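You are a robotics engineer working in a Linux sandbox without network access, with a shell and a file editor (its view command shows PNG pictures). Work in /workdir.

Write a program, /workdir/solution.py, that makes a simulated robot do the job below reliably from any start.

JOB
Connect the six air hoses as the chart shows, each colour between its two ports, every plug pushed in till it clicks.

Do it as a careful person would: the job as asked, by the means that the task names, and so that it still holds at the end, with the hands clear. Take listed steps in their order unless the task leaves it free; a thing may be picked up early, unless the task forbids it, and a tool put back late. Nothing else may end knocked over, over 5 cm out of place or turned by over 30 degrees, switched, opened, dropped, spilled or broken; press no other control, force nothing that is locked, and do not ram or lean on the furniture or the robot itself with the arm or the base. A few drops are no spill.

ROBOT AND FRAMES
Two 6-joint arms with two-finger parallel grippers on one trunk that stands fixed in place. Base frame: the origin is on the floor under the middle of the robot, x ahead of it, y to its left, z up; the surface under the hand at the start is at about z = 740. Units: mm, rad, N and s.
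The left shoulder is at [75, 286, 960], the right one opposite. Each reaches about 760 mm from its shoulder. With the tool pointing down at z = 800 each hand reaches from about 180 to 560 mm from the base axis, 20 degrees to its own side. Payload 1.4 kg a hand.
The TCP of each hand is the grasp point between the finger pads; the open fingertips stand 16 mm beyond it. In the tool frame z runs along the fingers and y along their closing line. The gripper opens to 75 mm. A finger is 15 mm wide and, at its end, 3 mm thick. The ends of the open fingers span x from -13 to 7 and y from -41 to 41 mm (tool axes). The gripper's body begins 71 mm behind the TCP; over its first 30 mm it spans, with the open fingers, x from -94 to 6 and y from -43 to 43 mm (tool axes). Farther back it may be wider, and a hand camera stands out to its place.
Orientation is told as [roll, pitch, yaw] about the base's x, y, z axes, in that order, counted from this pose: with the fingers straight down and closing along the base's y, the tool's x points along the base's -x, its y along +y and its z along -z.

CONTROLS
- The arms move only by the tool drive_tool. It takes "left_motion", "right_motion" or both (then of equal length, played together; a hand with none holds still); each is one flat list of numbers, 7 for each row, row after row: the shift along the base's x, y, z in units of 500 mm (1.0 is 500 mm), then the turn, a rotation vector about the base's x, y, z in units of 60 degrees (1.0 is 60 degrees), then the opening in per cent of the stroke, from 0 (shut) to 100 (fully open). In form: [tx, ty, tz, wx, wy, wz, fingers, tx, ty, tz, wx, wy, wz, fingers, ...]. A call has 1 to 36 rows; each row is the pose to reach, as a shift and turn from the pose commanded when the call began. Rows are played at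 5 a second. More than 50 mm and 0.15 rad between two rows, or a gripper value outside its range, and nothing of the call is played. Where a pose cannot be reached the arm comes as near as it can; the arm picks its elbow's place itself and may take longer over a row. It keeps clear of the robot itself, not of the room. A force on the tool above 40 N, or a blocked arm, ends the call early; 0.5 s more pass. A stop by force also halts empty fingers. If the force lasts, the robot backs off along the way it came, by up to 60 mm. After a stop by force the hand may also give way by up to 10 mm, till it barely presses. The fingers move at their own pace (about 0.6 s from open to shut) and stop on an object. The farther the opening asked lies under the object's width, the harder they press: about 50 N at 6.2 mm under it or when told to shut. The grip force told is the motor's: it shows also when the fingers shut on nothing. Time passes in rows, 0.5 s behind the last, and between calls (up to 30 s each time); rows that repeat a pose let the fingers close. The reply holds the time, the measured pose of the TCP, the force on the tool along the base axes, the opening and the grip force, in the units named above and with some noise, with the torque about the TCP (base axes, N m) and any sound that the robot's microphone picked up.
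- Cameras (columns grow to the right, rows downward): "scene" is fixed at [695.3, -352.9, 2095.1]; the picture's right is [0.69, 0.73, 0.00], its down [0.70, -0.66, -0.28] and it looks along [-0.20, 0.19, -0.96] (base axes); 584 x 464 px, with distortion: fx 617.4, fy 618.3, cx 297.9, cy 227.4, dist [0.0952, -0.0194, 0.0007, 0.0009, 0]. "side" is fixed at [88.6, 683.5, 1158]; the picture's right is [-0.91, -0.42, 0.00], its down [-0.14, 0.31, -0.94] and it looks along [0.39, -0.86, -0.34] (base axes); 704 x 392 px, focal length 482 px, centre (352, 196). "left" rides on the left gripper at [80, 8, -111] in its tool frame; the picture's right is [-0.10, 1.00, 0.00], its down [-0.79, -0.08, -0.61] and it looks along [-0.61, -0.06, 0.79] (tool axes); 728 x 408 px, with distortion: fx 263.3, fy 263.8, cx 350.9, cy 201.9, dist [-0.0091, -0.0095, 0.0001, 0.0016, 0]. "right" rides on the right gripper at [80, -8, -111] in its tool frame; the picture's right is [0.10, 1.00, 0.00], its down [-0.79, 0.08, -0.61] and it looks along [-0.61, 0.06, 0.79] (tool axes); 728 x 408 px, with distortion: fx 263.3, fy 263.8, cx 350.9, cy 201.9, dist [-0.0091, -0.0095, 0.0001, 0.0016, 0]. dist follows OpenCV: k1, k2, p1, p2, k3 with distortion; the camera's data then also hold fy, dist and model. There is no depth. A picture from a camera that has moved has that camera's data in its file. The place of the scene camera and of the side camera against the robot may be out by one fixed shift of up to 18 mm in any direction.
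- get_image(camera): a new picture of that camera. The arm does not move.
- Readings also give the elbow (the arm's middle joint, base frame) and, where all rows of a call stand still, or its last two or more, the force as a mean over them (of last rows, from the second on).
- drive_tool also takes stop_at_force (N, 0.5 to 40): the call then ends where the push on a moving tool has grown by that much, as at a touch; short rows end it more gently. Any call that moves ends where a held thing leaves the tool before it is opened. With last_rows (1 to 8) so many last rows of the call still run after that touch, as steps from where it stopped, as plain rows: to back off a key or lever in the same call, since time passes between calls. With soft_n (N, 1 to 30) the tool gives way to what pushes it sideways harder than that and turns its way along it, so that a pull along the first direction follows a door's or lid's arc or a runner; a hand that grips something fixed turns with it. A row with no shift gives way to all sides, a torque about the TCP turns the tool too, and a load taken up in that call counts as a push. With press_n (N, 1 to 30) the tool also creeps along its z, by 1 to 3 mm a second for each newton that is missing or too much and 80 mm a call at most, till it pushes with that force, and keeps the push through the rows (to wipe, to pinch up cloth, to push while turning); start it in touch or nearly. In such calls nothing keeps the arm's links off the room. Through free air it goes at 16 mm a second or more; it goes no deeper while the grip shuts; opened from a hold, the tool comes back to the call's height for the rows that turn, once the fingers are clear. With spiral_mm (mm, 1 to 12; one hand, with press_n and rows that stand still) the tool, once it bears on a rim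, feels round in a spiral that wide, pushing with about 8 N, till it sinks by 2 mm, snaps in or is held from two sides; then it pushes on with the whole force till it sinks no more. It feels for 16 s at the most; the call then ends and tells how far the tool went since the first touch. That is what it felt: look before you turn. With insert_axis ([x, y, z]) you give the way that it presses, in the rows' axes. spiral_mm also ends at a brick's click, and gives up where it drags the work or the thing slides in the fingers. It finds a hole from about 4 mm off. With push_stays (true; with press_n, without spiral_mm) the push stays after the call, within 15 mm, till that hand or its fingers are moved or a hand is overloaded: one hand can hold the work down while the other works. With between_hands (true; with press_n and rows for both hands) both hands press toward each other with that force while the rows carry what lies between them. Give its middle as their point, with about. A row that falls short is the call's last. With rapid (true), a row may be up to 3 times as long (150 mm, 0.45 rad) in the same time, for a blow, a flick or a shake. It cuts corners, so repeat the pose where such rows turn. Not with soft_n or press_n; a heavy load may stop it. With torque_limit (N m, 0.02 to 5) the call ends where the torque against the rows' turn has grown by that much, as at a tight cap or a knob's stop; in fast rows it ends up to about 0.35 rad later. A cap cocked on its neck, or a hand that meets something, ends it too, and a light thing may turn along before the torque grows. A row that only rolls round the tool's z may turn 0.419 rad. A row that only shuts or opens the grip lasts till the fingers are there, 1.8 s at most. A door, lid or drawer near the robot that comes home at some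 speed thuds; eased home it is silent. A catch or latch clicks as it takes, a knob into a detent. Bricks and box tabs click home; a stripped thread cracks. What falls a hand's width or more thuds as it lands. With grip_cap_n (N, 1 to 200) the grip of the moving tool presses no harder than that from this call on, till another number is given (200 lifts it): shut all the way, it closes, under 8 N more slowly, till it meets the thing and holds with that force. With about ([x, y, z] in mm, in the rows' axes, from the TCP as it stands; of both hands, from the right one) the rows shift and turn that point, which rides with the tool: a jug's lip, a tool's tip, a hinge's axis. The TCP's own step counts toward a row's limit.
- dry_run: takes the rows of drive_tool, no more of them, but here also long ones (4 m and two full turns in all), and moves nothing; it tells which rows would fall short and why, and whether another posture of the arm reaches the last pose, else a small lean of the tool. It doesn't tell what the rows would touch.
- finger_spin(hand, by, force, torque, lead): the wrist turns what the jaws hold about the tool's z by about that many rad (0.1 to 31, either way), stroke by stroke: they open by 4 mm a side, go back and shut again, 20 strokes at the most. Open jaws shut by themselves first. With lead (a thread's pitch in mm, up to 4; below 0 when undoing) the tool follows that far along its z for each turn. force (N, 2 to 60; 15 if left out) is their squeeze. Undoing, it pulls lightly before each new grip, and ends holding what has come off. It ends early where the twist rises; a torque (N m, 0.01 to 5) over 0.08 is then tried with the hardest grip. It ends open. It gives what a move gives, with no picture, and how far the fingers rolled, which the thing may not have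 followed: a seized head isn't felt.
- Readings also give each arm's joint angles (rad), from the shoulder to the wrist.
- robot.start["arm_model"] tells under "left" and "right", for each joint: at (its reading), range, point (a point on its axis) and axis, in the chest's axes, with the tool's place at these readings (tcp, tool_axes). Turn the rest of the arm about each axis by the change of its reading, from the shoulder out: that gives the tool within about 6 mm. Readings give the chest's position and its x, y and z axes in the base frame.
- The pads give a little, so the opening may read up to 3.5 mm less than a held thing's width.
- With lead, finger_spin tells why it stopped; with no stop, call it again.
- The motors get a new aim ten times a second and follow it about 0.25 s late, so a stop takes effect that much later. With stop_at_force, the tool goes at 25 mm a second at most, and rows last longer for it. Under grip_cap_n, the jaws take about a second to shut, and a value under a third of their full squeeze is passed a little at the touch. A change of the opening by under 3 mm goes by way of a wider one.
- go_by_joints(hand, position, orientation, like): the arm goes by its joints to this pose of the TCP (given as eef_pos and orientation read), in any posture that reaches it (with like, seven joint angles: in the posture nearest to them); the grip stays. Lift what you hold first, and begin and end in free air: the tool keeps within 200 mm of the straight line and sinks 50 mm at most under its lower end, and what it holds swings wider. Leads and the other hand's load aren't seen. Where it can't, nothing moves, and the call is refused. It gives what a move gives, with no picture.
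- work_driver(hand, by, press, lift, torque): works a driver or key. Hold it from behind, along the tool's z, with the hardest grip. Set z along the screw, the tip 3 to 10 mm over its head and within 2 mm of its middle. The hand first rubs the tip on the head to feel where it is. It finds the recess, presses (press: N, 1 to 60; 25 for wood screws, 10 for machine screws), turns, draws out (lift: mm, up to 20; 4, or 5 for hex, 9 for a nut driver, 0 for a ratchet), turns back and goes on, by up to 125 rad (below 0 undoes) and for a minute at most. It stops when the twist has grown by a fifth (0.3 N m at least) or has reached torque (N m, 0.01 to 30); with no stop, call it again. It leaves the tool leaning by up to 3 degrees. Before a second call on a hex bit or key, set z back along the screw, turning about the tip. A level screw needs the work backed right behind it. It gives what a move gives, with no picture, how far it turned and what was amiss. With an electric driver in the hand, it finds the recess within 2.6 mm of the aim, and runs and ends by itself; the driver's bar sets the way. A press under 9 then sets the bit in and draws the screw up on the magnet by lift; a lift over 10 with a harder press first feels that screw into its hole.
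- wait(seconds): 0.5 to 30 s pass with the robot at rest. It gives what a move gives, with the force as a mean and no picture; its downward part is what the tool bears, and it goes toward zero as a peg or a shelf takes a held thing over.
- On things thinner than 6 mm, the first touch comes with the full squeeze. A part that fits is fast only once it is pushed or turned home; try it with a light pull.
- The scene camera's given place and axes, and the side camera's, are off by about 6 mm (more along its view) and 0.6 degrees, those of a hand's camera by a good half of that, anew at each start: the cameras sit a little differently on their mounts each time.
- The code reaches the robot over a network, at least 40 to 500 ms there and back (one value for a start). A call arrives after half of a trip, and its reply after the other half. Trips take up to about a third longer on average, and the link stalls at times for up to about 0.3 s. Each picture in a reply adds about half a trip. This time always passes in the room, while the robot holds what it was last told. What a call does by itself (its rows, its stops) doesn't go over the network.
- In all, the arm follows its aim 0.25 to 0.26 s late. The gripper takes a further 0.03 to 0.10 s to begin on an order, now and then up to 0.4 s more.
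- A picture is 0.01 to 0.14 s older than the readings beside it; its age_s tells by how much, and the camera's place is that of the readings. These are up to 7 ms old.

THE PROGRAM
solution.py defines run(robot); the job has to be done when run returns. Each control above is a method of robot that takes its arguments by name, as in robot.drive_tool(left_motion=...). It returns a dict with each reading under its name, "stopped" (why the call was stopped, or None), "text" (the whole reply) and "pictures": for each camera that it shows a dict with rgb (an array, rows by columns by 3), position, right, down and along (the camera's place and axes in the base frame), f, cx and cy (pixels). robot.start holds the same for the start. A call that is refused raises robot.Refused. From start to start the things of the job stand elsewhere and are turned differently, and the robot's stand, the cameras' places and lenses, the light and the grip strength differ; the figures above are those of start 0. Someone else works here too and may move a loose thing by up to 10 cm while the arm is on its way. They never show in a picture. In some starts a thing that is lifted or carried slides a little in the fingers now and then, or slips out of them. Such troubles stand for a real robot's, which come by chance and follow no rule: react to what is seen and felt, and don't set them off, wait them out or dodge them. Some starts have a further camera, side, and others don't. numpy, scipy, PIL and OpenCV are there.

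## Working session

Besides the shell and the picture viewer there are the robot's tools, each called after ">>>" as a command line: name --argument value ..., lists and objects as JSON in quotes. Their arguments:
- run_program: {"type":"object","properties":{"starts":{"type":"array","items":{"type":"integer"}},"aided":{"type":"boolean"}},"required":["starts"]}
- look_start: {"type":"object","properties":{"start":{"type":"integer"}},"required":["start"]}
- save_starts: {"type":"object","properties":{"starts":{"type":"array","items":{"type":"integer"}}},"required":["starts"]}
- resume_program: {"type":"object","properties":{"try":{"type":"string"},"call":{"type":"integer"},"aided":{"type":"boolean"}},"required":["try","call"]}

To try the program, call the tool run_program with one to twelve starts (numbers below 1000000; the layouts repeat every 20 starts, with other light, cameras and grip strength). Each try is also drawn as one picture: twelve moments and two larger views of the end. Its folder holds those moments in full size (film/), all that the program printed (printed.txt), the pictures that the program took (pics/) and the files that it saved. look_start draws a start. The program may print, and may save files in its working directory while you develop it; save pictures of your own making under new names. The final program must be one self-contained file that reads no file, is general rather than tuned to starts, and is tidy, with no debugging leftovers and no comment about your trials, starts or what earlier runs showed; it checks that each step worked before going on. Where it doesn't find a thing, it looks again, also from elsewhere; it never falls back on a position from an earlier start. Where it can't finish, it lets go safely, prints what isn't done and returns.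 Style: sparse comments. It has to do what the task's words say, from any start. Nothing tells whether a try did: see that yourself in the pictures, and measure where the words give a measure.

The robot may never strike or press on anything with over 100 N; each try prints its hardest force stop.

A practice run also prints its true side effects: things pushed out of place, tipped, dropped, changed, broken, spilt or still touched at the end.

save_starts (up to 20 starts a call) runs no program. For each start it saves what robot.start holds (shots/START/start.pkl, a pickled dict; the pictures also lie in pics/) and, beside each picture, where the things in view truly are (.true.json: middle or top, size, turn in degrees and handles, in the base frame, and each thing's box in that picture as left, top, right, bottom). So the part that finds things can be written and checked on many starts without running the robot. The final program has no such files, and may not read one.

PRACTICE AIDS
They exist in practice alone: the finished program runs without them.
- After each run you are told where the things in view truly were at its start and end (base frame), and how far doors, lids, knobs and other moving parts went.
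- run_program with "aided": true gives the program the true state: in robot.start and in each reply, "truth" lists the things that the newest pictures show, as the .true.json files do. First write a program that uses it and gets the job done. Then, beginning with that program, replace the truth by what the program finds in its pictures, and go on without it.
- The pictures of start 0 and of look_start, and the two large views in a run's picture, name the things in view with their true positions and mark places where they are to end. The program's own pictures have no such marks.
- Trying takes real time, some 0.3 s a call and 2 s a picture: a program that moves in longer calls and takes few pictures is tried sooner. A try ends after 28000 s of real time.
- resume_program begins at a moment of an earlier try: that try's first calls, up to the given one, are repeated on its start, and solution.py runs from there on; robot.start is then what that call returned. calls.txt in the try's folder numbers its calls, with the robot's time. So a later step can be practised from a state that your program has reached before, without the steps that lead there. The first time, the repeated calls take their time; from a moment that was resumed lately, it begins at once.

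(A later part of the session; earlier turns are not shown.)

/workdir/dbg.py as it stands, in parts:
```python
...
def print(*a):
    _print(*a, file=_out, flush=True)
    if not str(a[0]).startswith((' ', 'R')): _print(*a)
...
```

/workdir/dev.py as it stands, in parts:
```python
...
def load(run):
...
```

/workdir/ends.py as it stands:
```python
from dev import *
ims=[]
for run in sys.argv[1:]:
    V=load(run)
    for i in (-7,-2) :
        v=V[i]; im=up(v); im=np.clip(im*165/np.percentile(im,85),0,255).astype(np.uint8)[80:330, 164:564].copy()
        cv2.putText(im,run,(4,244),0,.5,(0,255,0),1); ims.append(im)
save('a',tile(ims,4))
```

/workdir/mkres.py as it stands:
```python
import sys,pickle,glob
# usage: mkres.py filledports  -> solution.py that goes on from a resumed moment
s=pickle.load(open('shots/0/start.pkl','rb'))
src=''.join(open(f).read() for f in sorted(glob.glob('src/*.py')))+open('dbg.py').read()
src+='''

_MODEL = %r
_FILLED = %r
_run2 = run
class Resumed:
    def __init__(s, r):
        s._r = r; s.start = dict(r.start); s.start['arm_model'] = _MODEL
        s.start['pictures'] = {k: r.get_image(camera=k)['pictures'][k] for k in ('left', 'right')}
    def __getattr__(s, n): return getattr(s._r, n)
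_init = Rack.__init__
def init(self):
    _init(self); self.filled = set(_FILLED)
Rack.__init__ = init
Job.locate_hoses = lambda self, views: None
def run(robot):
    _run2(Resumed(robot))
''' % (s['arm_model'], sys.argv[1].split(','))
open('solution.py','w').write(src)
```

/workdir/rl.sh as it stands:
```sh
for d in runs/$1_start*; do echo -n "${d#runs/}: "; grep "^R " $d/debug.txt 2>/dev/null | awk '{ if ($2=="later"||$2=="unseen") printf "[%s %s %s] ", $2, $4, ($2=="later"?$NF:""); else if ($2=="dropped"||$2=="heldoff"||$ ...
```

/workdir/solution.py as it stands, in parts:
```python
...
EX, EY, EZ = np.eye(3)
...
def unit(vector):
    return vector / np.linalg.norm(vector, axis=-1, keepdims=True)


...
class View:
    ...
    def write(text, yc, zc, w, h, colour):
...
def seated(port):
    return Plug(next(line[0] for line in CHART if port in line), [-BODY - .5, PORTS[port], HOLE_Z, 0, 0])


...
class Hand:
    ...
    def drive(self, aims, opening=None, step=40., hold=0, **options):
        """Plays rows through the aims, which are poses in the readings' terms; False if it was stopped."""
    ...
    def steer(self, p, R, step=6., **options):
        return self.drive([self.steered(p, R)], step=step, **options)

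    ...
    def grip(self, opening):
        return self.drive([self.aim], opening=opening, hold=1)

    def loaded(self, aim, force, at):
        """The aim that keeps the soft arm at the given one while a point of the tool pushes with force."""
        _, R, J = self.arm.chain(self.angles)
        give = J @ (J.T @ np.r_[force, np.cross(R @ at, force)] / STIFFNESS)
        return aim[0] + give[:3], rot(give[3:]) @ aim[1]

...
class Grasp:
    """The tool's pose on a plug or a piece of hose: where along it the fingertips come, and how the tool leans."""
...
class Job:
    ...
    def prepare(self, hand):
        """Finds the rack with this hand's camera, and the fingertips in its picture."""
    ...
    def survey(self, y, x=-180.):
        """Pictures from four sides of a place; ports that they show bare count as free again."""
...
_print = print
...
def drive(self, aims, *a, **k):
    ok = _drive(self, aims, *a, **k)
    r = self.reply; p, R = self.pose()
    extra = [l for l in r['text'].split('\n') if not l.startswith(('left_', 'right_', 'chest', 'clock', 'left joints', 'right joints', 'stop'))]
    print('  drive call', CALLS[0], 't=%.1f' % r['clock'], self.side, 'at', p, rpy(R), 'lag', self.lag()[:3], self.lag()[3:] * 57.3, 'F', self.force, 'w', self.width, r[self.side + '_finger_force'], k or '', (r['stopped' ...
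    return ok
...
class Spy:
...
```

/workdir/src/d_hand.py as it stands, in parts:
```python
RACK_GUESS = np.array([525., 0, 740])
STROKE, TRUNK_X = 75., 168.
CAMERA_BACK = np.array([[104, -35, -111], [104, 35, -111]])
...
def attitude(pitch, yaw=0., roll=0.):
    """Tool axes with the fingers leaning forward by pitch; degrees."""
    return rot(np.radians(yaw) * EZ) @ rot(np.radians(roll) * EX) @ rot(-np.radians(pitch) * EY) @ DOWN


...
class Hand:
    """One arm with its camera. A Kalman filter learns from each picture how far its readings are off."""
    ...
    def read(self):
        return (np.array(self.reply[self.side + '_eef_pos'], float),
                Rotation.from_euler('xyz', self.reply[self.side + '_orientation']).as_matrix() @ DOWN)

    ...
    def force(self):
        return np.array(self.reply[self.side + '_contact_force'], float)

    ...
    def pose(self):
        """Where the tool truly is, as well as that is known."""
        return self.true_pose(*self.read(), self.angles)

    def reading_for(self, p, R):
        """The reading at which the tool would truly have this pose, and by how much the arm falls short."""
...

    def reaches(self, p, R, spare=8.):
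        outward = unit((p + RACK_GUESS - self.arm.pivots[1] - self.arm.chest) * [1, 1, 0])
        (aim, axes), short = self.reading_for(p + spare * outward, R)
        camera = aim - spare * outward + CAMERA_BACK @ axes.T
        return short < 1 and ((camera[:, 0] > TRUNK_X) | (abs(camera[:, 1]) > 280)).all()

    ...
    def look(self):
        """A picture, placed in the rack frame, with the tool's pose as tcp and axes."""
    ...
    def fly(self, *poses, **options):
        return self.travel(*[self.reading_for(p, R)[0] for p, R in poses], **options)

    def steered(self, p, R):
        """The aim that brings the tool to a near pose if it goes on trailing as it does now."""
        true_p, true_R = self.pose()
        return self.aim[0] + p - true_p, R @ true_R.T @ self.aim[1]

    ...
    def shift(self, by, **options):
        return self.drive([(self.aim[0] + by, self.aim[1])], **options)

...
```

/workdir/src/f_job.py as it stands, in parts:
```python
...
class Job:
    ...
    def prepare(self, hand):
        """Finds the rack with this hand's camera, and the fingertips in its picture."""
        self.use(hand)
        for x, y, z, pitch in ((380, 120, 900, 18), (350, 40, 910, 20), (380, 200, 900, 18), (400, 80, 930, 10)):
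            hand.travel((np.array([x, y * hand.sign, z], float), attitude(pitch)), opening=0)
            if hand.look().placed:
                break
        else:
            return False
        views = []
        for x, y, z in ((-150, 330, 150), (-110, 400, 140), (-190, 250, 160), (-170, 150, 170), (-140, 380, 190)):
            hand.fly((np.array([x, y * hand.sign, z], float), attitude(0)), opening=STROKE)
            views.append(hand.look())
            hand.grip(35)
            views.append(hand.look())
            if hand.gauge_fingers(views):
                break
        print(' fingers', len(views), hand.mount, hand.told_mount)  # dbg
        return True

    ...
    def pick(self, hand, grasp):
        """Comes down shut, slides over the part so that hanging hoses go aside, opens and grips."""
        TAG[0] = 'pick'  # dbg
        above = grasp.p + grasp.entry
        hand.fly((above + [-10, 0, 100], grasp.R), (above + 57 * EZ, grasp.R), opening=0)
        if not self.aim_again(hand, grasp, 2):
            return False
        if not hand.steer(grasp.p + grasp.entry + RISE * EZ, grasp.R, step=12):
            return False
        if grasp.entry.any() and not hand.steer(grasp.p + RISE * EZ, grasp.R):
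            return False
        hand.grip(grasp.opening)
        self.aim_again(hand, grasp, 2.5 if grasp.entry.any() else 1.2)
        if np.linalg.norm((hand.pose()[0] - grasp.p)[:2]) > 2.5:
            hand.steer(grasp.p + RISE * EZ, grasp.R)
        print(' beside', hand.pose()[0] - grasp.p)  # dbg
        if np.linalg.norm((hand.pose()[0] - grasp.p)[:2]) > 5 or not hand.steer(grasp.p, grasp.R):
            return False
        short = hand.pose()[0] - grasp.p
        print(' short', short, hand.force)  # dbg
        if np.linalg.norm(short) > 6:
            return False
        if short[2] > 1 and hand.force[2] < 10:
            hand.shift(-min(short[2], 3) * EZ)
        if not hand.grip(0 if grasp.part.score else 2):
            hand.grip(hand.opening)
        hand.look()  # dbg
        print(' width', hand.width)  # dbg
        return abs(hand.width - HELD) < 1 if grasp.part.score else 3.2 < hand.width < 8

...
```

View /workdir/v/a.png

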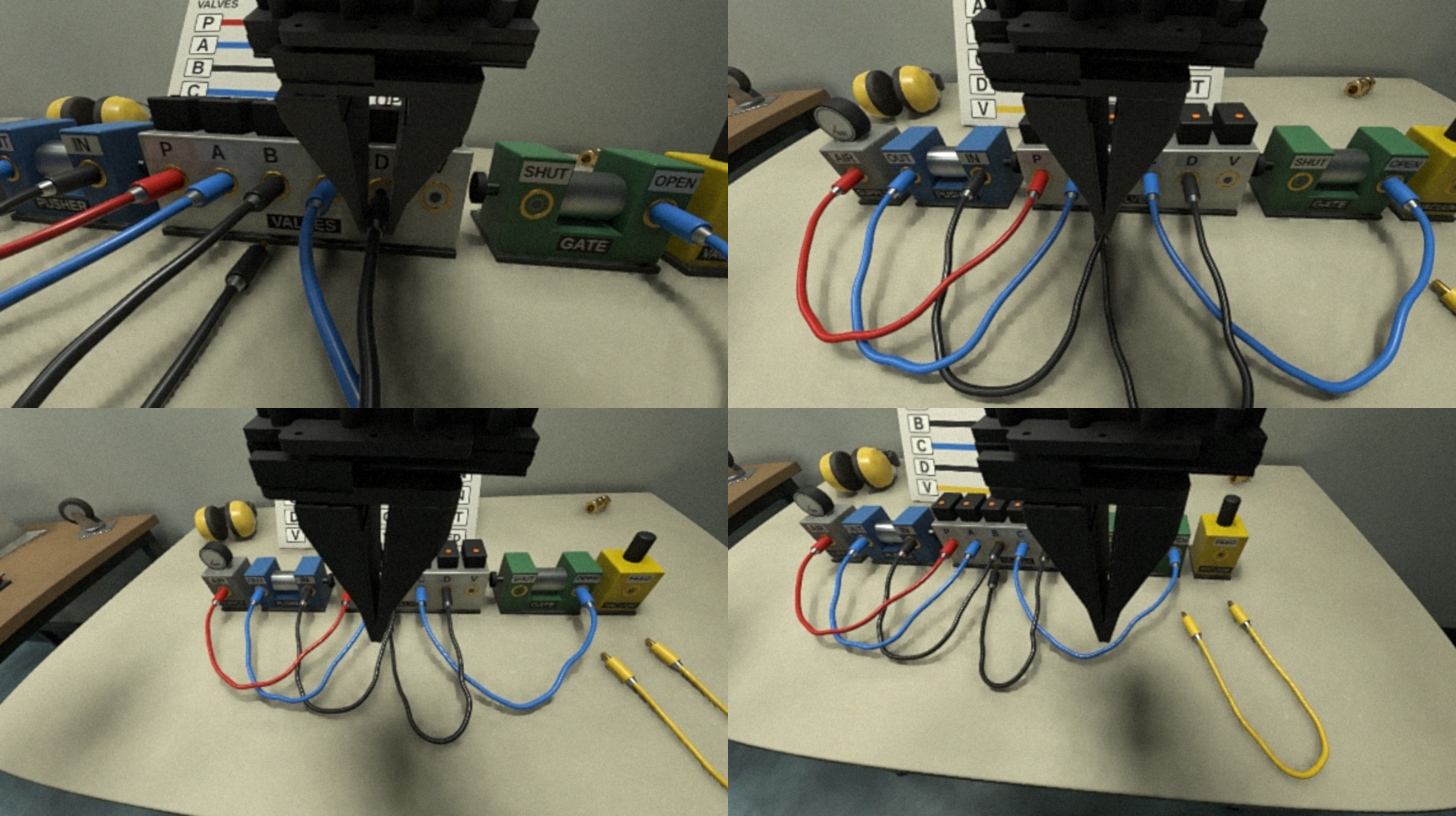

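```bash
cd /workdir; python - <<'E'
p='src/d_hand.py'; s=open(p).read()
s=s.replace('''    def reaches(self, p, R, spare=8.):
        outward = unit((p + RACK_GUESS - self.arm.pivots[1] - self.arm.chest) * [1, 1, 0])
        (aim, axes), short = self.reading_for(p + spare * outward, R)
        camera = aim - spare * outward + CAMERA_BACK @ axes.T
''','''    def outward(self, p):
        return unit((p + RACK_GUESS - self.arm.pivots[1] - self.arm.chest) * [1, 1, 0])

    def reaches(self, p, R, spare=8.):
        (aim, axes), short = self.reading_for(p + spare * self.outward(p), R)
        camera = aim - spare * self.outward(p) + CAMERA_BACK @ axes.T
''')
s=s.replace('''    def steered(self''','''    def look_from(self, p, opening):
        """A picture with the tool upright at p, or as near to it as the arm gets at ease."""
        p, step = np.array(p, float), 12 * self.outward(p)
        for _ in range(12):
            if self.reading_for(p + step, attitude(0))[1] < 1:
                break
            p = p - step
        self.fly((p, attitude(0)), opening=opening, step=48)
        return self.look()

    def steered(self''')
open(p,'w').write(s)
p='src/f_job.py'; s=open(p).read()
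s=s.replace('''            hand.fly((np.array([x, y * hand.sign, z], float), attitude(0)), opening=STROKE)
            views.append(hand.look())
''','''            views.append(hand.look_from([x, y * hand.sign, z], STROKE))
''')
s=s.replace('''        views = []
        for ahead, aside, z in ((50, 85, 160), (-48, 60, 175), (-48, -85, 175), (50, -60, 160)):
            hand.fly((np.array([x + ahead, y + aside * side, z]), attitude(0)), opening=0, step=48)
            views.append(hand.look())
''','''        views = [hand.look_from([x + ahead, y + aside * side, z], 0)
                 for ahead, aside, z in ((50, 85, 160), (-48, 60, 175), (-48, -85, 175), (50, -60, 160))]
''')
s=s.replace('''        if short[2] > 1 and hand.force[2] < 10:
            hand.shift(-min(short[2], 3) * EZ)
''','''        if hand.force[2] > 15:
            hand.shift(1.5 * EZ)
        elif short[2] > 1 and hand.force[2] < 10:
            hand.shift(-min(short[2], 3) * EZ)
''')
open(p,'w').write(s)
E
cat src/*.py dbg.py > solution.py; python - <<'E'
exec(open('dev.py').read())
class R: start=pickle.load(open('shots/3/start.pkl','rb'))
for side in ('left','right'):
    h=Hand(R,side,None)
    h.fly=lambda pose,**k: print(side,pose[0]); h.look=lambda:0
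    for p in ([-130,0,160],[-106,-85*h.sign,160],[-106,-130*h.sign,160],[-228,-130*h.sign,175],[-248,375*h.sign,175],[-248,286*h.sign,175],[-110,400*h.sign,140]):
        t=time.time(); h.look_from(p,0); print('   from',p,'%.2f'%(time.time()-t))
E
```

```text
left [-138.94    8.    160.  ]
   from [-130, 0, 160] 0.01
left [-163.09  -23.38  160.  ]
   from [-106, -85, 160] 0.06
left [-182.44  -37.5   160.  ]
   from [-106, -130, 160] 0.07
left [-250.59  -87.65  175.  ]
   from [-228, -130, 175] 0.03
left [-248.  375.  175.]
   from [-248, 375, 175] 0.00
left [-248.  286.  175.]
   from [-248, 286, 175] 0.00
left [-110.  400.  140.]
   from [-110, 400, 140] 0.00
right [-138.71   -8.25  160.  ]
   from [-130, 0, 160] 0.01
right [-161.63   22.06  160.  ]
   from [-106, 85, 160] 0.05
right [-180.45   35.89  160.  ]
   from [-106, 130, 160] 0.08
right [-249.69   87.18  175.  ]
   from [-228, 130, 175] 0.03
right [-248. -375.  175.]
   from [-248, -375, 175] 0.00
right [-248. -286.  175.]
   from [-248, -286, 175] 0.00
right [-110. -400.  140.]
   from [-110, -400, 140] 0.00
```

>>> run_program --starts '[140,158,122,121,133,135,160,105,178,142]'

```text
start 140: the program ran to its end; ended at 1226 s after 707 calls; force stops 0; side effects: none; picture: runs/027_start140/film.png
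truly, at the start (base frame, mm): red air hose middle [322.0, 211.0, 744.0]; red hose plug middle [418.0, 152.0, 747.0], turned -104.0 degrees; red hose plug middle [434.0, 220.0, 747.0], turned -104.0 degrees; blue air hose middle [301.0, 8.0, 745.0]; blue hose plug middle [398.0, -40.0, 759.0], turned -95.0 degrees; blue hose plug middle [415.0, 42.0, 747.0], turned -89.0 degrees; black air hose middle [391.0, -68.0, 749.0]; black hose plug middle [484.0, -34.0, 749.0], turned 96.0 degrees; black hose plug middle [471.0, -1.0, 747.0], turned 141.0 degrees; blue air hose middle [359.0, -74.0, 747.0]; blue hose plug middle [463.0, -109.0, 747.0], turned -127.0 degrees; blue hose plug middle [432.0, -156.0, 747.0], turned -120.0 degrees; black air hose middle [293.0, -281.0, 744.0]; black hose plug middle [393.0, -232.0, 747.0], turned -80.0 degrees; black hose plug middle [402.0, -285.0, 747.0], turned -75.0 degrees; yellow air hose middle [282.0, -355.0, 745.0]
truly, at the end (base frame, mm): red air hose middle [439.0, 96.0, 776.0]; red hose plug middle [534.0, -10.0, 785.0], turned -91.0 degrees; red hose plug middle [534.0, 200.0, 785.0], turned -89.0 degrees; blue air hose middle [461.0, 1.0, 778.0]; blue hose plug middle [534.0, -47.0, 785.0], turned -86.0 degrees; blue hose plug middle [534.0, 134.0, 785.0], turned -85.0 degrees; black air hose middle [434.0, -11.0, 762.0]; black hose plug middle [534.0, 55.0, 784.0], turned 89.0 degrees; black hose plug middle [534.0, -82.0, 784.0], turned 90.0 degrees; blue air hose middle [452.0, -199.0, 774.0]; blue hose plug middle [533.0, -116.0, 785.0], turned -96.0 degrees; blue hose plug middle [534.0, -334.0, 785.0], turned -94.0 degrees; black air hose middle [442.0, -208.0, 776.0]; black hose plug middle [534.0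, -254.0, 784.0], turned -92.0 degrees; black hose plug middle [534.0, -155.0, 785.0], turned -87.0 degrees; yellow air hose middle [441.0, -295.0, 775.0]

start 158: the program ran to its end; ended at 523 s after 434 calls; force stops 0; side effects: none; picture: runs/027_start158/film.png
truly, at the start (base frame, mm): red air hose middle [347.0, 375.0, 744.0]; red hose plug middle [450.0, 332.0, 747.0], turned -94.0 degrees; red hose plug middle [455.0, 402.0, 747.0], turned -94.0 degrees; blue air hose middle [334.0, 182.0, 745.0]; blue hose plug middle [446.0, 188.0, 748.0], turned -69.0 degrees; blue hose plug middle [415.0, 266.0, 747.0], turned -61.0 degrees; black air hose middle [369.0, 120.0, 746.0]; black hose plug middle [470.0, 71.0, 747.0], turned -98.0 degrees; black hose plug middle [479.0, 145.0, 747.0], turned -96.0 degrees; blue air hose middle [373.0, -4.0, 744.0]; blue hose plug middle [484.0, 11.0, 747.0], turned -101.0 degrees; blue hose plug middle [472.0, -58.0, 747.0], turned -101.0 degrees; black air hose middle [311.0, -159.0, 744.0]; black hose plug middle [391.0, -80.0, 747.0], turned -64.0 degrees; black hose plug middle [422.0, -143.0, 747.0], turned -64.0 degrees; yellow air hose middle [283.0, -274.0, 744.0]
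truly, at the end (base frame, mm): red air hose middle [439.0, 245.0, 773.0]; red hose plug middle [534.0, 140.0, 785.0], turned -91.0 degrees; red hose plug middle [534.0, 350.0, 785.0], turned -90.0 degrees; blue air hose middle [435.0, 196.0, 768.0]; blue hose plug middle [533.0, 105.0, 785.0], turned -92.0 degrees; blue hose plug middle [534.0, 285.0, 785.0], turned -89.0 degrees; black air hose middle [431.0, 137.0, 769.0]; black hose plug middle [534.0, 68.0, 785.0], turned -91.0 degrees; black hose plug middle [534.0, 205.0, 784.0], turned -90.0 degrees; blue air hose middle [441.0, -76.0, 768.0]; blue hose plug middle [534.0, 31.0, 785.0], turned -88.0 degrees; blue hose plug middle [534.0, -185.0, 785.0], turned -91.0 degrees; black air hose middle [429.0, -56.0, 770.0]; black hose plug middle [534.0, -4.0, 785.0], turned -90.0 degrees; black hose plug middle [534.0, -105.0, 785.0], turned -90.0 degrees; yellow air hose middle [439.0, -145.0, 775.0]

start 122: the program ran to its end; ended at 692 s after 550 calls; force stops 0; side effects: none; picture: runs/027_start122/film.png
truly, at the start (base frame, mm): red air hose middle [302.0, 236.0, 747.0]; red hose plug middle [389.0, 166.0, 753.0], turned -112.0 degrees; red hose plug middle [409.0, 219.0, 748.0], turned -117.0 degrees; blue air hose middle [391.0, 239.0, 744.0]; blue hose plug middle [500.0, 209.0, 747.0], turned -87.0 degrees; blue hose plug middle [495.0, 280.0, 747.0], turned -89.0 degrees; black air hose middle [378.0, 127.0, 744.0]; black hose plug middle [468.0, 61.0, 747.0], turned -108.0 degrees; black hose plug middle [490.0, 127.0, 747.0], turned -108.0 degrees; blue air hose middle [347.0, -27.0, 744.0]; blue hose plug middle [457.0, -6.0, 747.0], turned -98.0 degrees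; blue hose plug middle [448.0, -76.0, 747.0], turned -98.0 degrees; black air hose middle [390.0, -148.0, 744.0]; black hose plug middle [498.0, -120.0, 747.0], turned -94.0 degrees; black hose plug middle [494.0, -189.0, 747.0], turned -94.0 degrees; yellow air hose middle [298.0, -273.0, 744.0]
truly, at the end (base frame, mm): red air hose middle [438.0, 195.0, 773.0]; red hose plug middle [534.0, 91.0, 785.0], turned -92.0 degrees; red hose plug middle [533.0, 299.0, 785.0], turned -86.0 degrees; blue air hose middle [435.0, 148.0, 770.0]; blue hose plug middle [534.0, 55.0, 785.0], turned -92.0 degrees; blue hose plug middle [534.0, 235.0, 785.0], turned -89.0 degrees; black air hose middle [432.0, 87.0, 766.0]; black hose plug middle [534.0, 18.0, 785.0], turned -90.0 degrees; black hose plug middle [534.0, 155.0, 785.0], turned -90.0 degrees; blue air hose middle [441.0, -126.0, 771.0]; blue hose plug middle [534.0, -18.0, 785.0], turned -89.0 degrees; blue hose plug middle [534.0, -235.0, 785.0], turned -91.0 degrees; black air hose middle [429.0, -107.0, 767.0]; black hose plug middle [533.0, -54.0, 785.0], turned -89.0 degrees; black hose plug middle [534.0, -155.0, 785.0], turned -90.0 degrees; yellow air hose middle [439.0, -195.0, 774.0]

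start 121: the program ran to its end; ended at 643 s after 464 calls; force stops 0; side effects: none; picture: runs/027_start121/film.png
truly, at the start (base frame, mm): red air hose middle [393.0, 273.0, 744.0]; red hose plug middle [497.0, 231.0, 747.0], turned -94.0 degrees; red hose plug middle [502.0, 301.0, 747.0], turned -94.0 degrees; blue air hose middle [304.0, 109.0, 744.0]; blue hose plug middle [415.0, 89.0, 747.0], turned -82.0 degrees; blue hose plug middle [405.0, 159.0, 747.0], turned -82.0 degrees; black air hose middle [348.0, -68.0, 744.0]; black hose plug middle [455.0, -82.0, 747.0], turned -80.0 degrees; black hose plug middle [453.0, -38.0, 747.0], turned -91.0 degrees; blue air hose middle [400.0, -24.0, 749.0]; blue hose plug middle [488.0, -72.0, 747.0], turned 74.0 degrees; blue hose plug middle [461.0, -106.0, 759.0], turned 26.0 degrees; black air hose middle [344.0, -232.0, 746.0]; black hose plug middle [439.0, -174.0, 747.0], turned -76.0 degrees; black hose plug middle [454.0, -228.0, 748.0], turned -71.0 degrees; yellow air hose middle [409.0, -284.0, 750.0]
truly, at the end (base frame, mm): red air hose middle [439.0, 145.0, 774.0]; red hose plug middle [534.0, 40.0, 785.0], turned -91.0 degrees; red hose plug middle [534.0, 250.0, 785.0], turned -89.0 degrees; blue air hose middle [436.0, 95.0, 768.0]; blue hose plug middle [534.0, 4.0, 785.0], turned -91.0 degrees; blue hose plug middle [534.0, 185.0, 785.0], turned -89.0 degrees; black air hose middle [431.0, 38.0, 769.0]; black hose plug middle [534.0, -32.0, 785.0], turned -90.0 degrees; black hose plug middle [534.0, 105.0, 785.0], turned -90.0 degrees; blue air hose middle [439.0, -176.0, 778.0]; blue hose plug middle [533.0, -284.0, 785.0], turned 87.0 degrees; blue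 hose plug middle [533.0, -69.0, 785.0], turned 93.0 degrees; black air hose middle [429.0, -148.0, 773.0]; black hose plug middle [534.0, -104.0, 785.0], turned -90.0 degrees; black hose plug middle [534.0, -204.0, 785.0], turned -92.0 degrees; yellow air hose middle [439.0, -248.0, 777.0]

start 133: the program ran to its end; ended at 567 s after 426 calls; force stops 0; side effects: none; picture: runs/027_start133/film.png
truly, at the start (base frame, mm): red air hose middle [360.0, 396.0, 744.0]; red hose plug middle [454.0, 336.0, 747.0], turned -104.0 degrees; red hose plug middle [471.0, 404.0, 747.0], turned -104.0 degrees; blue air hose middle [358.0, 305.0, 744.0]; blue hose plug middle [431.0, 220.0, 747.0], turned -121.0 degrees; blue hose plug middle [467.0, 280.0, 747.0], turned -121.0 degrees; black air hose middle [345.0, 90.0, 744.0]; black hose plug middle [457.0, 92.0, 747.0], turned -71.0 degrees; black hose plug middle [435.0, 158.0, 747.0], turned -71.0 degrees; blue air hose middle [366.0, -13.0, 746.0]; blue hose plug middle [468.0, 27.0, 747.0], turned -85.0 degrees; blue hose plug middle [474.0, -26.0, 747.0], turned -80.0 degrees; black air hose middle [316.0, -72.0, 746.0]; black hose plug middle [419.0, -111.0, 747.0], turned -127.0 degrees; black hose plug middle [394.0, -146.0, 747.0], turned -116.0 degrees; yellow air hose middle [389.0, -283.0, 744.0]
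truly, at the end (base frame, mm): red air hose middle [439.0, 245.0, 773.0]; red hose plug middle [534.0, 140.0, 785.0], turned -91.0 degrees; red hose plug middle [534.0, 350.0, 785.0], turned -90.0 degrees; blue air hose middle [435.0, 194.0, 770.0]; blue hose plug middle [534.0, 104.0, 785.0], turned -91.0 degrees; blue hose plug middle [534.0, 284.0, 785.0], turned -89.0 degrees; black air hose middle [432.0, 137.0, 767.0]; black hose plug middle [534.0, 68.0, 785.0], turned -90.0 degrees; black hose plug middle [534.0, 205.0, 785.0], turned -90.0 degrees; blue air hose middle [440.0, -77.0, 775.0]; blue hose plug middle [534.0, -184.0, 785.0], turned 88.0 degrees; blue hose plug middle [534.0, 31.0, 785.0], turned 92.0 degrees; black air hose middle [430.0, -55.0, 765.0]; black hose plug middle [534.0, -4.0, 784.0], turned -91.0 degrees; black hose plug middle [534.0, -105.0, 785.0], turned -90.0 degrees; yellow air hose middle [439.0, -145.0, 775.0]

start 135: the program ran to its end; ended at 510 s after 420 calls; force stops 0; side effects: none; picture: runs/027_start135/film.png
truly, at the start (base frame, mm): red air hose middle [261.0, 312.0, 744.0]; red hose plug middle [363.0, 267.0, 747.0], turned -96.0 degrees; red hose plug middle [370.0, 336.0, 747.0], turned -96.0 degrees; blue air hose middle [305.0, 200.0, 744.0]; blue hose plug middle [401.0, 144.0, 747.0], turned -102.0 degrees; blue hose plug middle [416.0, 212.0, 747.0], turned -102.0 degrees; black air hose middle [341.0, 43.0, 746.0]; black hose plug middle [449.0, 19.0, 747.0], turned -85.0 degrees; black hose plug middle [446.0, 77.0, 747.0], turned -90.0 degrees; blue air hose middle [315.0, 12.0, 744.0]; blue hose plug middle [419.0, 54.0, 747.0], turned -86.0 degrees; blue hose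 plug middle [424.0, -16.0, 747.0], turned -86.0 degrees; black air hose middle [328.0, -223.0, 746.0]; black hose plug middle [426.0, -168.0, 747.0], turned -78.0 degrees; black hose plug middle [436.0, -225.0, 748.0], turned -72.0 degrees; yellow air hose middle [327.0, -281.0, 746.0]
truly, at the end (base frame, mm): red air hose middle [389.0, 195.0, 774.0]; red hose plug middle [484.0, 90.0, 785.0], turned -91.0 degrees; red hose plug middle [484.0, 300.0, 785.0], turned -89.0 degrees; blue air hose middle [386.0, 146.0, 768.0]; blue hose plug middle [484.0, 54.0, 785.0], turned -91.0 degrees; blue hose plug middle [484.0, 235.0, 785.0], turned -89.0 degrees; black air hose middle [381.0, 87.0, 769.0]; black hose plug middle [484.0, 18.0, 785.0], turned -91.0 degrees; black hose plug middle [484.0, 155.0, 785.0], turned -89.0 degrees; blue air hose middle [390.0, -128.0, 776.0]; blue hose plug middle [483.0, -19.0, 785.0], turned -87.0 degrees; blue hose plug middle [484.0, -234.0, 785.0], turned -93.0 degrees; black air hose middle [388.0, -99.0, 778.0]; black hose plug middle [483.0, -54.0, 785.0], turned -90.0 degrees; black hose plug middle [483.0, -154.0, 784.0], turned -94.0 degrees; yellow air hose middle [390.0, -189.0, 774.0]

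start 160: the program ran to its end; ended at 1102 s after 796 calls; force stops 0; side effects: none; picture: runs/027_start160/film.png
truly, at the start (base frame, mm): red air hose middle [322.0, 211.0, 744.0]; red hose plug middle [418.0, 152.0, 747.0], turned -104.0 degrees; red hose plug middle [434.0, 220.0, 747.0], turned -104.0 degrees; blue air hose middle [301.0, 8.0, 745.0]; blue hose plug middle [398.0, -40.0, 759.0], turned -95.0 degrees; blue hose plug middle [415.0, 42.0, 747.0], turned -89.0 degrees; black air hose middle [391.0, -68.0, 749.0]; black hose plug middle [484.0, -34.0, 749.0], turned 96.0 degrees; black hose plug middle [471.0, -1.0, 747.0], turned 141.0 degrees; blue air hose middle [359.0, -74.0, 747.0]; blue hose plug middle [463.0, -109.0, 747.0], turned -127.0 degrees; blue hose plug middle [432.0, -156.0, 747.0], turned -120.0 degrees; black air hose middle [293.0, -281.0, 744.0]; black hose plug middle [393.0, -232.0, 747.0], turned -80.0 degrees; black hose plug middle [402.0, -285.0, 747.0], turned -75.0 degrees; yellow air hose middle [282.0, -355.0, 745.0]
truly, at the end (base frame, mm): red air hose middle [440.0, 98.0, 765.0]; red hose plug middle [533.0, -9.0, 784.0], turned -92.0 degrees; red hose plug middle [534.0, 200.0, 785.0], turned -89.0 degrees; blue air hose middle [445.0, 49.0, 800.0]; blue hose plug middle [534.0, -46.0, 785.0], turned -90.0 degrees; blue hose plug middle [534.0, 135.0, 785.0], turned -89.0 degrees; black air hose middle [466.0, -56.0, 776.0]; black hose plug middle [534.0, -82.0, 784.0], turned 88.0 degrees; black hose plug middle [533.0, 54.0, 784.0], turned 91.0 degrees; blue air hose middle [445.0, -211.0, 768.0]; blue hose plug middle [534.0, -117.0, 785.0], turned -92.0 degrees;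 blue hose plug middle [534.0, -334.0, 785.0], turned -94.0 degrees; black air hose middle [429.0, -199.0, 775.0]; black hose plug middle [532.0, -154.0, 785.0], turned -89.0 degrees; black hose plug middle [533.0, -254.0, 785.0], turned -93.0 degrees; yellow air hose middle [438.0, -295.0, 779.0]

start 105: the program ran to its end; ended at 477 s after 385 calls; force stops 0; side effects: none; picture: runs/027_start105/film.png
truly, at the start (base frame, mm): red air hose middle [362.0, 365.0, 744.0]; red hose plug middle [464.0, 319.0, 747.0], turned -96.0 degrees; red hose plug middle [471.0, 389.0, 747.0], turned -96.0 degrees; blue air hose middle [309.0, 222.0, 744.0]; blue hose plug middle [421.0, 213.0, 747.0], turned -76.0 degrees; blue hose plug middle [404.0, 281.0, 747.0], turned -76.0 degrees; black air hose middle [324.0, 101.0, 744.0]; black hose plug middle [431.0, 69.0, 747.0], turned -89.0 degrees; black hose plug middle [429.0, 139.0, 747.0], turned -89.0 degrees; blue air hose middle [335.0, -37.0, 744.0]; blue hose plug middle [431.0, 17.0, 747.0], turned -76.0 degrees; blue hose plug middle [448.0, -51.0, 747.0], turned -76.0 degrees; black air hose middle [283.0, -160.0, 744.0]; black hose plug middle [363.0, -80.0, 747.0], turned -63.0 degrees; black hose plug middle [394.0, -142.0, 747.0], turned -63.0 degrees; yellow air hose middle [359.0, -275.0, 744.0]
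truly, at the end (base frame, mm): red air hose middle [439.0, 246.0, 775.0]; red hose plug middle [534.0, 140.0, 785.0], turned -91.0 degrees; red hose plug middle [534.0, 350.0, 785.0], turned -90.0 degrees; blue air hose middle [435.0, 195.0, 771.0]; blue hose plug middle [534.0, 104.0, 785.0], turned -91.0 degrees; blue hose plug middle [534.0, 285.0, 785.0], turned -88.0 degrees; black air hose middle [432.0, 136.0, 768.0]; black hose plug middle [534.0, 68.0, 785.0], turned -90.0 degrees; black hose plug middle [534.0, 205.0, 785.0], turned -90.0 degrees; blue air hose middle [441.0, -73.0, 769.0]; blue hose plug middle [534.0, 32.0, 785.0], turned -89.0 degrees; blue hose plug middle [534.0, -184.0, 785.0], turned -92.0 degrees; black air hose middle [429.0, -55.0, 770.0]; black hose plug middle [534.0, -4.0, 785.0], turned -89.0 degrees; black hose plug middle [534.0, -105.0, 785.0], turned -90.0 degrees; yellow air hose middle [439.0, -144.0, 774.0]

start 178: the program ran to its end; ended at 503 s after 382 calls; force stops 0; side effects: none; picture: runs/027_start178/film.png
truly, at the start (base frame, mm): red air hose middle [347.0, 375.0, 744.0]; red hose plug middle [450.0, 332.0, 747.0], turned -94.0 degrees; red hose plug middle [455.0, 402.0, 747.0], turned -94.0 degrees; blue air hose middle [334.0, 182.0, 745.0]; blue hose plug middle [446.0, 188.0, 748.0], turned -69.0 degrees; blue hose plug middle [415.0, 266.0, 747.0], turned -61.0 degrees; black air hose middle [369.0, 120.0, 746.0]; black hose plug middle [470.0, 71.0, 747.0], turned -98.0 degrees; black hose plug middle [479.0, 145.0, 747.0], turned -96.0 degrees; blue air hose middle [373.0, -4.0, 744.0]; blue hose plug middle [484.0, 11.0, 747.0], turned -101.0 degrees; blue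 hose plug middle [472.0, -58.0, 747.0], turned -101.0 degrees; black air hose middle [311.0, -159.0, 744.0]; black hose plug middle [391.0, -80.0, 747.0], turned -64.0 degrees; black hose plug middle [422.0, -143.0, 747.0], turned -64.0 degrees; yellow air hose middle [283.0, -274.0, 744.0]
truly, at the end (base frame, mm): red air hose middle [439.0, 245.0, 773.0]; red hose plug middle [534.0, 140.0, 785.0], turned -91.0 degrees; red hose plug middle [534.0, 350.0, 785.0], turned -89.0 degrees; blue air hose middle [435.0, 196.0, 768.0]; blue hose plug middle [533.0, 105.0, 785.0], turned -92.0 degrees; blue hose plug middle [534.0, 285.0, 785.0], turned -89.0 degrees; black air hose middle [431.0, 136.0, 769.0]; black hose plug middle [534.0, 68.0, 785.0], turned -90.0 degrees; black hose plug middle [534.0, 205.0, 784.0], turned -90.0 degrees; blue air hose middle [441.0, -76.0, 770.0]; blue hose plug middle [533.0, 31.0, 785.0], turned -87.0 degrees; blue hose plug middle [534.0, -184.0, 785.0], turned -92.0 degrees; black air hose middle [430.0, -57.0, 767.0]; black hose plug middle [534.0, -4.0, 785.0], turned -89.0 degrees; black hose plug middle [534.0, -105.0, 785.0], turned -90.0 degrees; yellow air hose middle [439.0, -144.0, 775.0]

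start 142: the program ran to its end; ended at 1060 s after 791 calls; force stops 0; side effects: none; picture: runs/027_start142/film.png
truly, at the start (base frame, mm): red air hose middle [302.0, 236.0, 747.0]; red hose plug middle [389.0, 166.0, 753.0], turned -112.0 degrees; red hose plug middle [409.0, 219.0, 748.0], turned -117.0 degrees; blue air hose middle [391.0, 239.0, 744.0]; blue hose plug middle [500.0, 209.0, 747.0], turned -87.0 degrees; blue hose plug middle [495.0, 280.0, 747.0], turned -89.0 degrees; black air hose middle [378.0, 127.0, 744.0]; black hose plug middle [468.0, 61.0, 747.0], turned -108.0 degrees; black hose plug middle [490.0, 127.0, 747.0], turned -108.0 degrees; blue air hose middle [347.0, -27.0, 744.0]; blue hose plug middle [457.0, -6.0, 747.0], turned -98.0 degrees; blue hose plug middle [448.0, -76.0, 747.0], turned -98.0 degrees; black air hose middle [390.0, -148.0, 744.0]; black hose plug middle [498.0, -120.0, 747.0], turned -94.0 degrees; black hose plug middle [494.0, -189.0, 747.0], turned -94.0 degrees; yellow air hose middle [298.0, -273.0, 744.0]
truly, at the end (base frame, mm): red air hose middle [440.0, 185.0, 775.0]; red hose plug middle [534.0, 90.0, 785.0], turned -90.0 degrees; red hose plug middle [534.0, 299.0, 785.0], turned -87.0 degrees; blue air hose middle [439.0, 158.0, 768.0]; blue hose plug middle [534.0, 55.0, 785.0], turned -93.0 degrees; blue hose plug middle [534.0, 235.0, 784.0], turned -91.0 degrees; black air hose middle [433.0, 86.0, 764.0]; black hose plug middle [534.0, 18.0, 785.0], turned -91.0 degrees; black hose plug middle [534.0, 155.0, 785.0], turned -89.0 degrees; blue air hose middle [445.0, -146.0, 772.0]; blue hose plug middle [534.0, -19.0, 785.0], turned -86.0 degrees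; blue hose plug middle [530.0, -235.0, 784.0], turned -88.0 degrees; black air hose middle [442.0, -142.0, 773.0]; black hose plug middle [534.0, -55.0, 785.0], turned -88.0 degrees; black hose plug middle [533.0, -155.0, 785.0], turned -89.0 degrees; yellow air hose middle [441.0, -185.0, 774.0]
```

```bash
cd /workdir; bash rl.sh 027; grep '^R\|depths' runs/027_start142/debug.txt; grep -n "heard" runs/027_start142/debug.txt | grep -o "call [0-9]* t=[0-9.]*\|heard.*" | paste - - | tr '\n' ' '; tail -1 runs/027_start142/calls.txt; grep -c "out of reach" runs/027*/debug.txt; python ends.py 027_start142 027_start160 027_start140
```

```text
027_start105: OUT:0.0 A:0.0 B:-0.0 IN:1.1 C:0.0 OPEN:0.0 P:0.0 AIR:0.4 D:0.6 SHUT:3.8 V:0.0 FEED:1.8 
027_start121: OPEN:3.2 C:0.4 OUT:0.0 A:0.0 IN:0.1 B:0.0 D:-0.0 SHUT:3.6?@345 mv-SHUT:8.6@381 SHUT:0.5 P:-0.0 AIR:5.8 [later 'V', 8.3] mv-V:8.3@545 FEED:-0.0 V:1.7 
027_start122: SHUT:0.0 D:0.0 C:0.0 OPEN:0.0!@268 OPEN:1.2 IN:0.0!@325 B:0.0 IN:4.7 AIR:0.3 P:0.3 A:0.1 mv-OUT:8.4@538 mv-OUT:11.2@571 OUT:0.0 V:0.0 FEED:0.6 
027_start133: SHUT:0.0 D:0.2 C:5.6 mv-OPEN:15.3@224 OPEN:0.0 IN:0.0 B:0.0 A:0.3 OUT:1.0 P:0.0 AIR:2.0 V:0.3 FEED:5.4 
027_start135: SHUT:0.0 D:0.0 FEED:0.0 V:4.7 OPEN:0.5 C:4.4 IN:0.0 B:13.3?@303 mv-B:11.7@333 B:0.6 OUT:0.0 A:1.4 P:0.0 AIR:-0.0 
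027_start140: SHUT:0.0 D:2.3 OPEN:2.0 C:0.3 [later 'A', 6.0] IN:4.8 mv-B:17.8?@321 mv-B:17.0@379 mv-B:21.0?@417 B:9.8?@446 mv-B:15.9@492 B:0.7 AIR:0.0 P:1.3 V:2.8?@662 mv-FEED:6.8@708 V:4.2?@734 A:0.6 mv-OUT:7.2@834 mv-OUT:9.8@881 mv-OUT:17.6@932 OUT:0.2 V:2.1!@1029 FEED:2.2 mv-V:13.3@1114 mv-V:13.2@1154 V:8.2 
027_start142: SHUT:0.0 D:0.0 C:0.0 OPEN:0.6 IN:0.0 B:0.0 P:0.0 AIR:0.0 V:0.4!@412 mv-V:7.1@443 mv-V:8.7@480 A:0.0 mv-OUT:8.8@550 mv-OUT:11.2@583 OUT:0.4 V:0.0 FEED:2.9?@692 mv-FEED:10.3@727 FEED:0.8!@810 mv-FEED:17.0@843 FEED:5.5?@865 FEED:5.3?@887 mv-FEED:8.4@920 FEED:10.4?@943 mv-FEED:6.3?@966 mv-FEED:12.6@999 FEED:4.0 
027_start158: OUT:0.1 A:-0.0 B:0.0 IN:0.1 C:0.0 OPEN:0.0 P:0.1 AIR:1.2 SHUT:1.2 D:3.5?@375 mv-D:10.8@406 D:0.1 V:0.1 FEED:0.2 
027_start160: SHUT:0.0 D:0.0 OPEN:1.3 C:0.4 [later 'A', 6.0] B:5.2 mv-IN:16.4@294 mv-IN:14.8@325 mv-IN:18.9@355 IN:9.6?@379 IN:13.1?@401 mv-IN:15.2POP@440 [bare SHUT] SHUT:1.8!@550 SHUT:6.0 AIR:0.0 P:0.0 FEED:0.0 mv-V:9.0@749 V:0.3 IN:6.1!@845 IN:5.7 mv-OUT:6.5@933 OUT:0.6 mv-A:14.3?@999 mv-A:14.0@1040 A:0.0 
027_start178: OUT:0.0 A:0.0 B:0.0 IN:0.2 C:0.0 OPEN:0.0 P:0.9 AIR:0.2 SHUT:0.9 D:3.7 V:0.1 FEED:0.0 
R SHUT r cost 0.0 connect  in t=82 
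R D r cost 0.0 connect  in t=116 
R C r cost 0.0 connect  in t=152 
R OPEN r cost 0.6 connect  in t=187 
R IN l cost 0.0 connect  in t=222 
R B l cost 0.0 connect  in t=256 
R P l cost 0.0 connect  in t=290 
R AIR l cost 0.0 connect  in t=324 
R V r cost 0.4 connect  FAILED t=412 
R V r cost 7.1 move   t=443 
R V r cost 8.7 move   t=480 
R A l cost 0.0 connect  in t=517 
R OUT l cost 8.8 move   t=550 
R OUT l cost 11.2 move   t=583 
R OUT l cost 0.4 connect  in t=635 
R V r cost 0.0 connect  in t=671 
R FEED r cost 2.9 connect MISSED FAILED t=692 
R FEED r cost 10.3 move   t=727 
R FEED r cost 0.8 connect  FAILED t=810 
R FEED r cost 17.0 move   t=843 
R FEED r cost 5.5 connect MISSED FAILED t=865 
R FEED r cost 5.3 connect MISSED FAILED t=887 
R FEED r cost 8.4 move   t=920 
R FEED r cost 10.4 connect MISSED FAILED t=943 
R FEED r cost 6.3 move MISSED  t=966 
R FEED r cost 12.6 move   t=999 
R FEED r cost 4.0 connect  in t=1042 
call 55 t=76.6	heard: snap'] call 82 t=110.3	heard: snap'] call 111 t=145.9	heard: snap'] call 139 t=181.4	heard: snap'] call 167 t=215.4	heard: snap'] call 194 t=249.9	heard: snap'] call 222 t=284.2	heard: snap'] call 249 t=318.0	heard: snap'] call 379 t=510.4	heard: snap'] call 461 t=628.8	heard: snap'] call 491 t=665.8	heard: snap'] call 768 t=1036.1	heard: snap'] 791 1059.8 s drive_tool
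runs/027_start105/debug.txt:0
runs/027_start121/debug.txt:0
runs/027_start122/debug.txt:0
runs/027_start133/debug.txt:0
runs/027_start135/debug.txt:0
runs/027_start140/debug.txt:3
runs/027_start142/debug.txt:0
runs/027_start158/debug.txt:0
runs/027_start160/debug.txt:1
runs/027_start178/debug.txt:0
```

View /workdir/v/a.png

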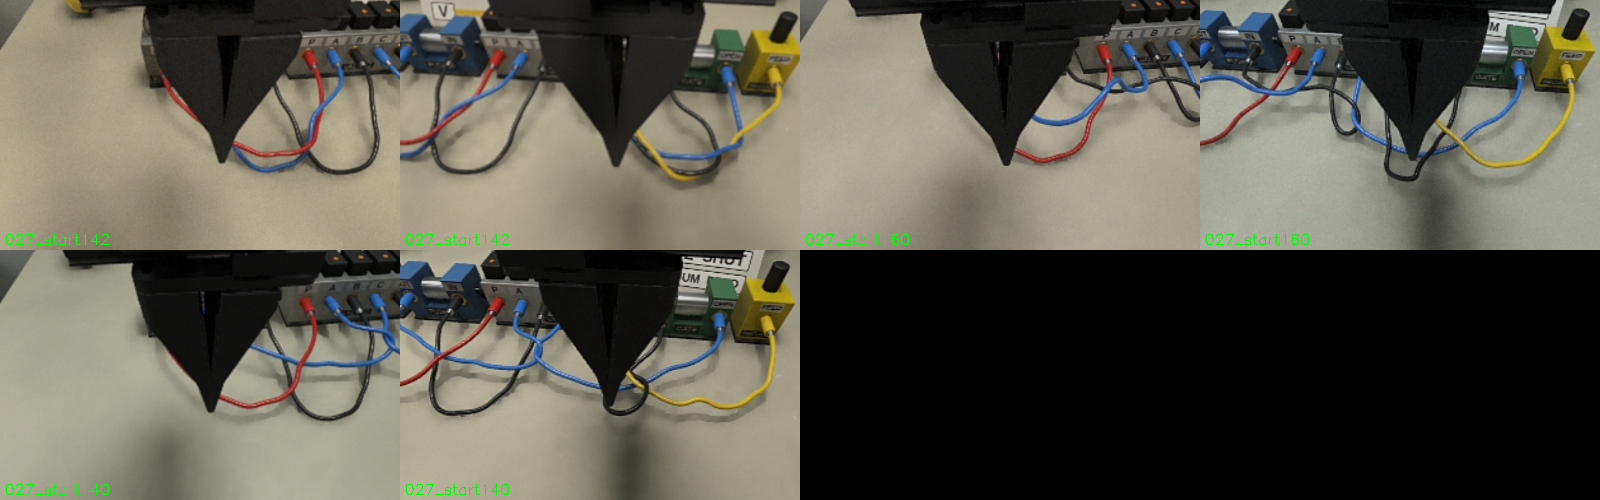

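```bash
cd /workdir; python mkres.py AIR,OUT,IN,P,A,B,C,D,V,SHUT,OPEN,FEED; cat >> solution.py <<'E'

def run(robot):
    robot = Spy(Resumed(robot))
    job = Job(robot)
    hand = job.hands[1]
    job.prepare(hand)
    def truth(tag):
        hand.look()
        T = TRUTH[0]; T = T['things'] if isinstance(T, dict) else T
        _print(tag, [(t['centre'], t.get('yaw')) for t in T if t['name'] == 'blue hose plug' and t['centre'][1] < -200], 'tcp', hand.pose()[0], hand.force, hand.width, hand.snapped, hand.popped)
        hand.snapped = hand.popped = False
    job.survey(-235)
    truth('start')
    g = Grasp(seated('OPEN'), -17, 28, 0, 24, 0, 0)
    hand.fly((g.p + [-30, 0, 90], g.R), (g.p + [-10, 0, 40], g.R), opening=24)
    truth('above')
    hand.steer(g.p + [0, 0, 16], g.R); truth('near')
    hand.steer(g.p, g.R); truth('on')
    hand.grip(0); truth('gripped')
    aim = hand.aim
    nose = np.array([-28., 0, 27])
    def press(depth, f):
        hand.drive([hand.loaded((aim[0] + depth * EX, aim[1]), f * EX, nose)], step=5)
        truth('d %d f %d' % (depth, f))
    for d, f in ((1, 5), (2, 10), (3, 15), (5, 23), (5, 0), (3, -4), (1, -8), (-1, -10), (-3, -12), (-5, -12), (-7, -12), (-9, -12), (-11, -12), (-13, -12), (-15, -12), (-17, -12), (-9, 0), (-5, 5), (-3, 8), (-1, 10), (1, 12), (3, 15), (5, 18), (5, 23), (5, 0)):
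        press(d, f)
    hand.grip(24); truth('released')
E
```

```text
(no output)
```

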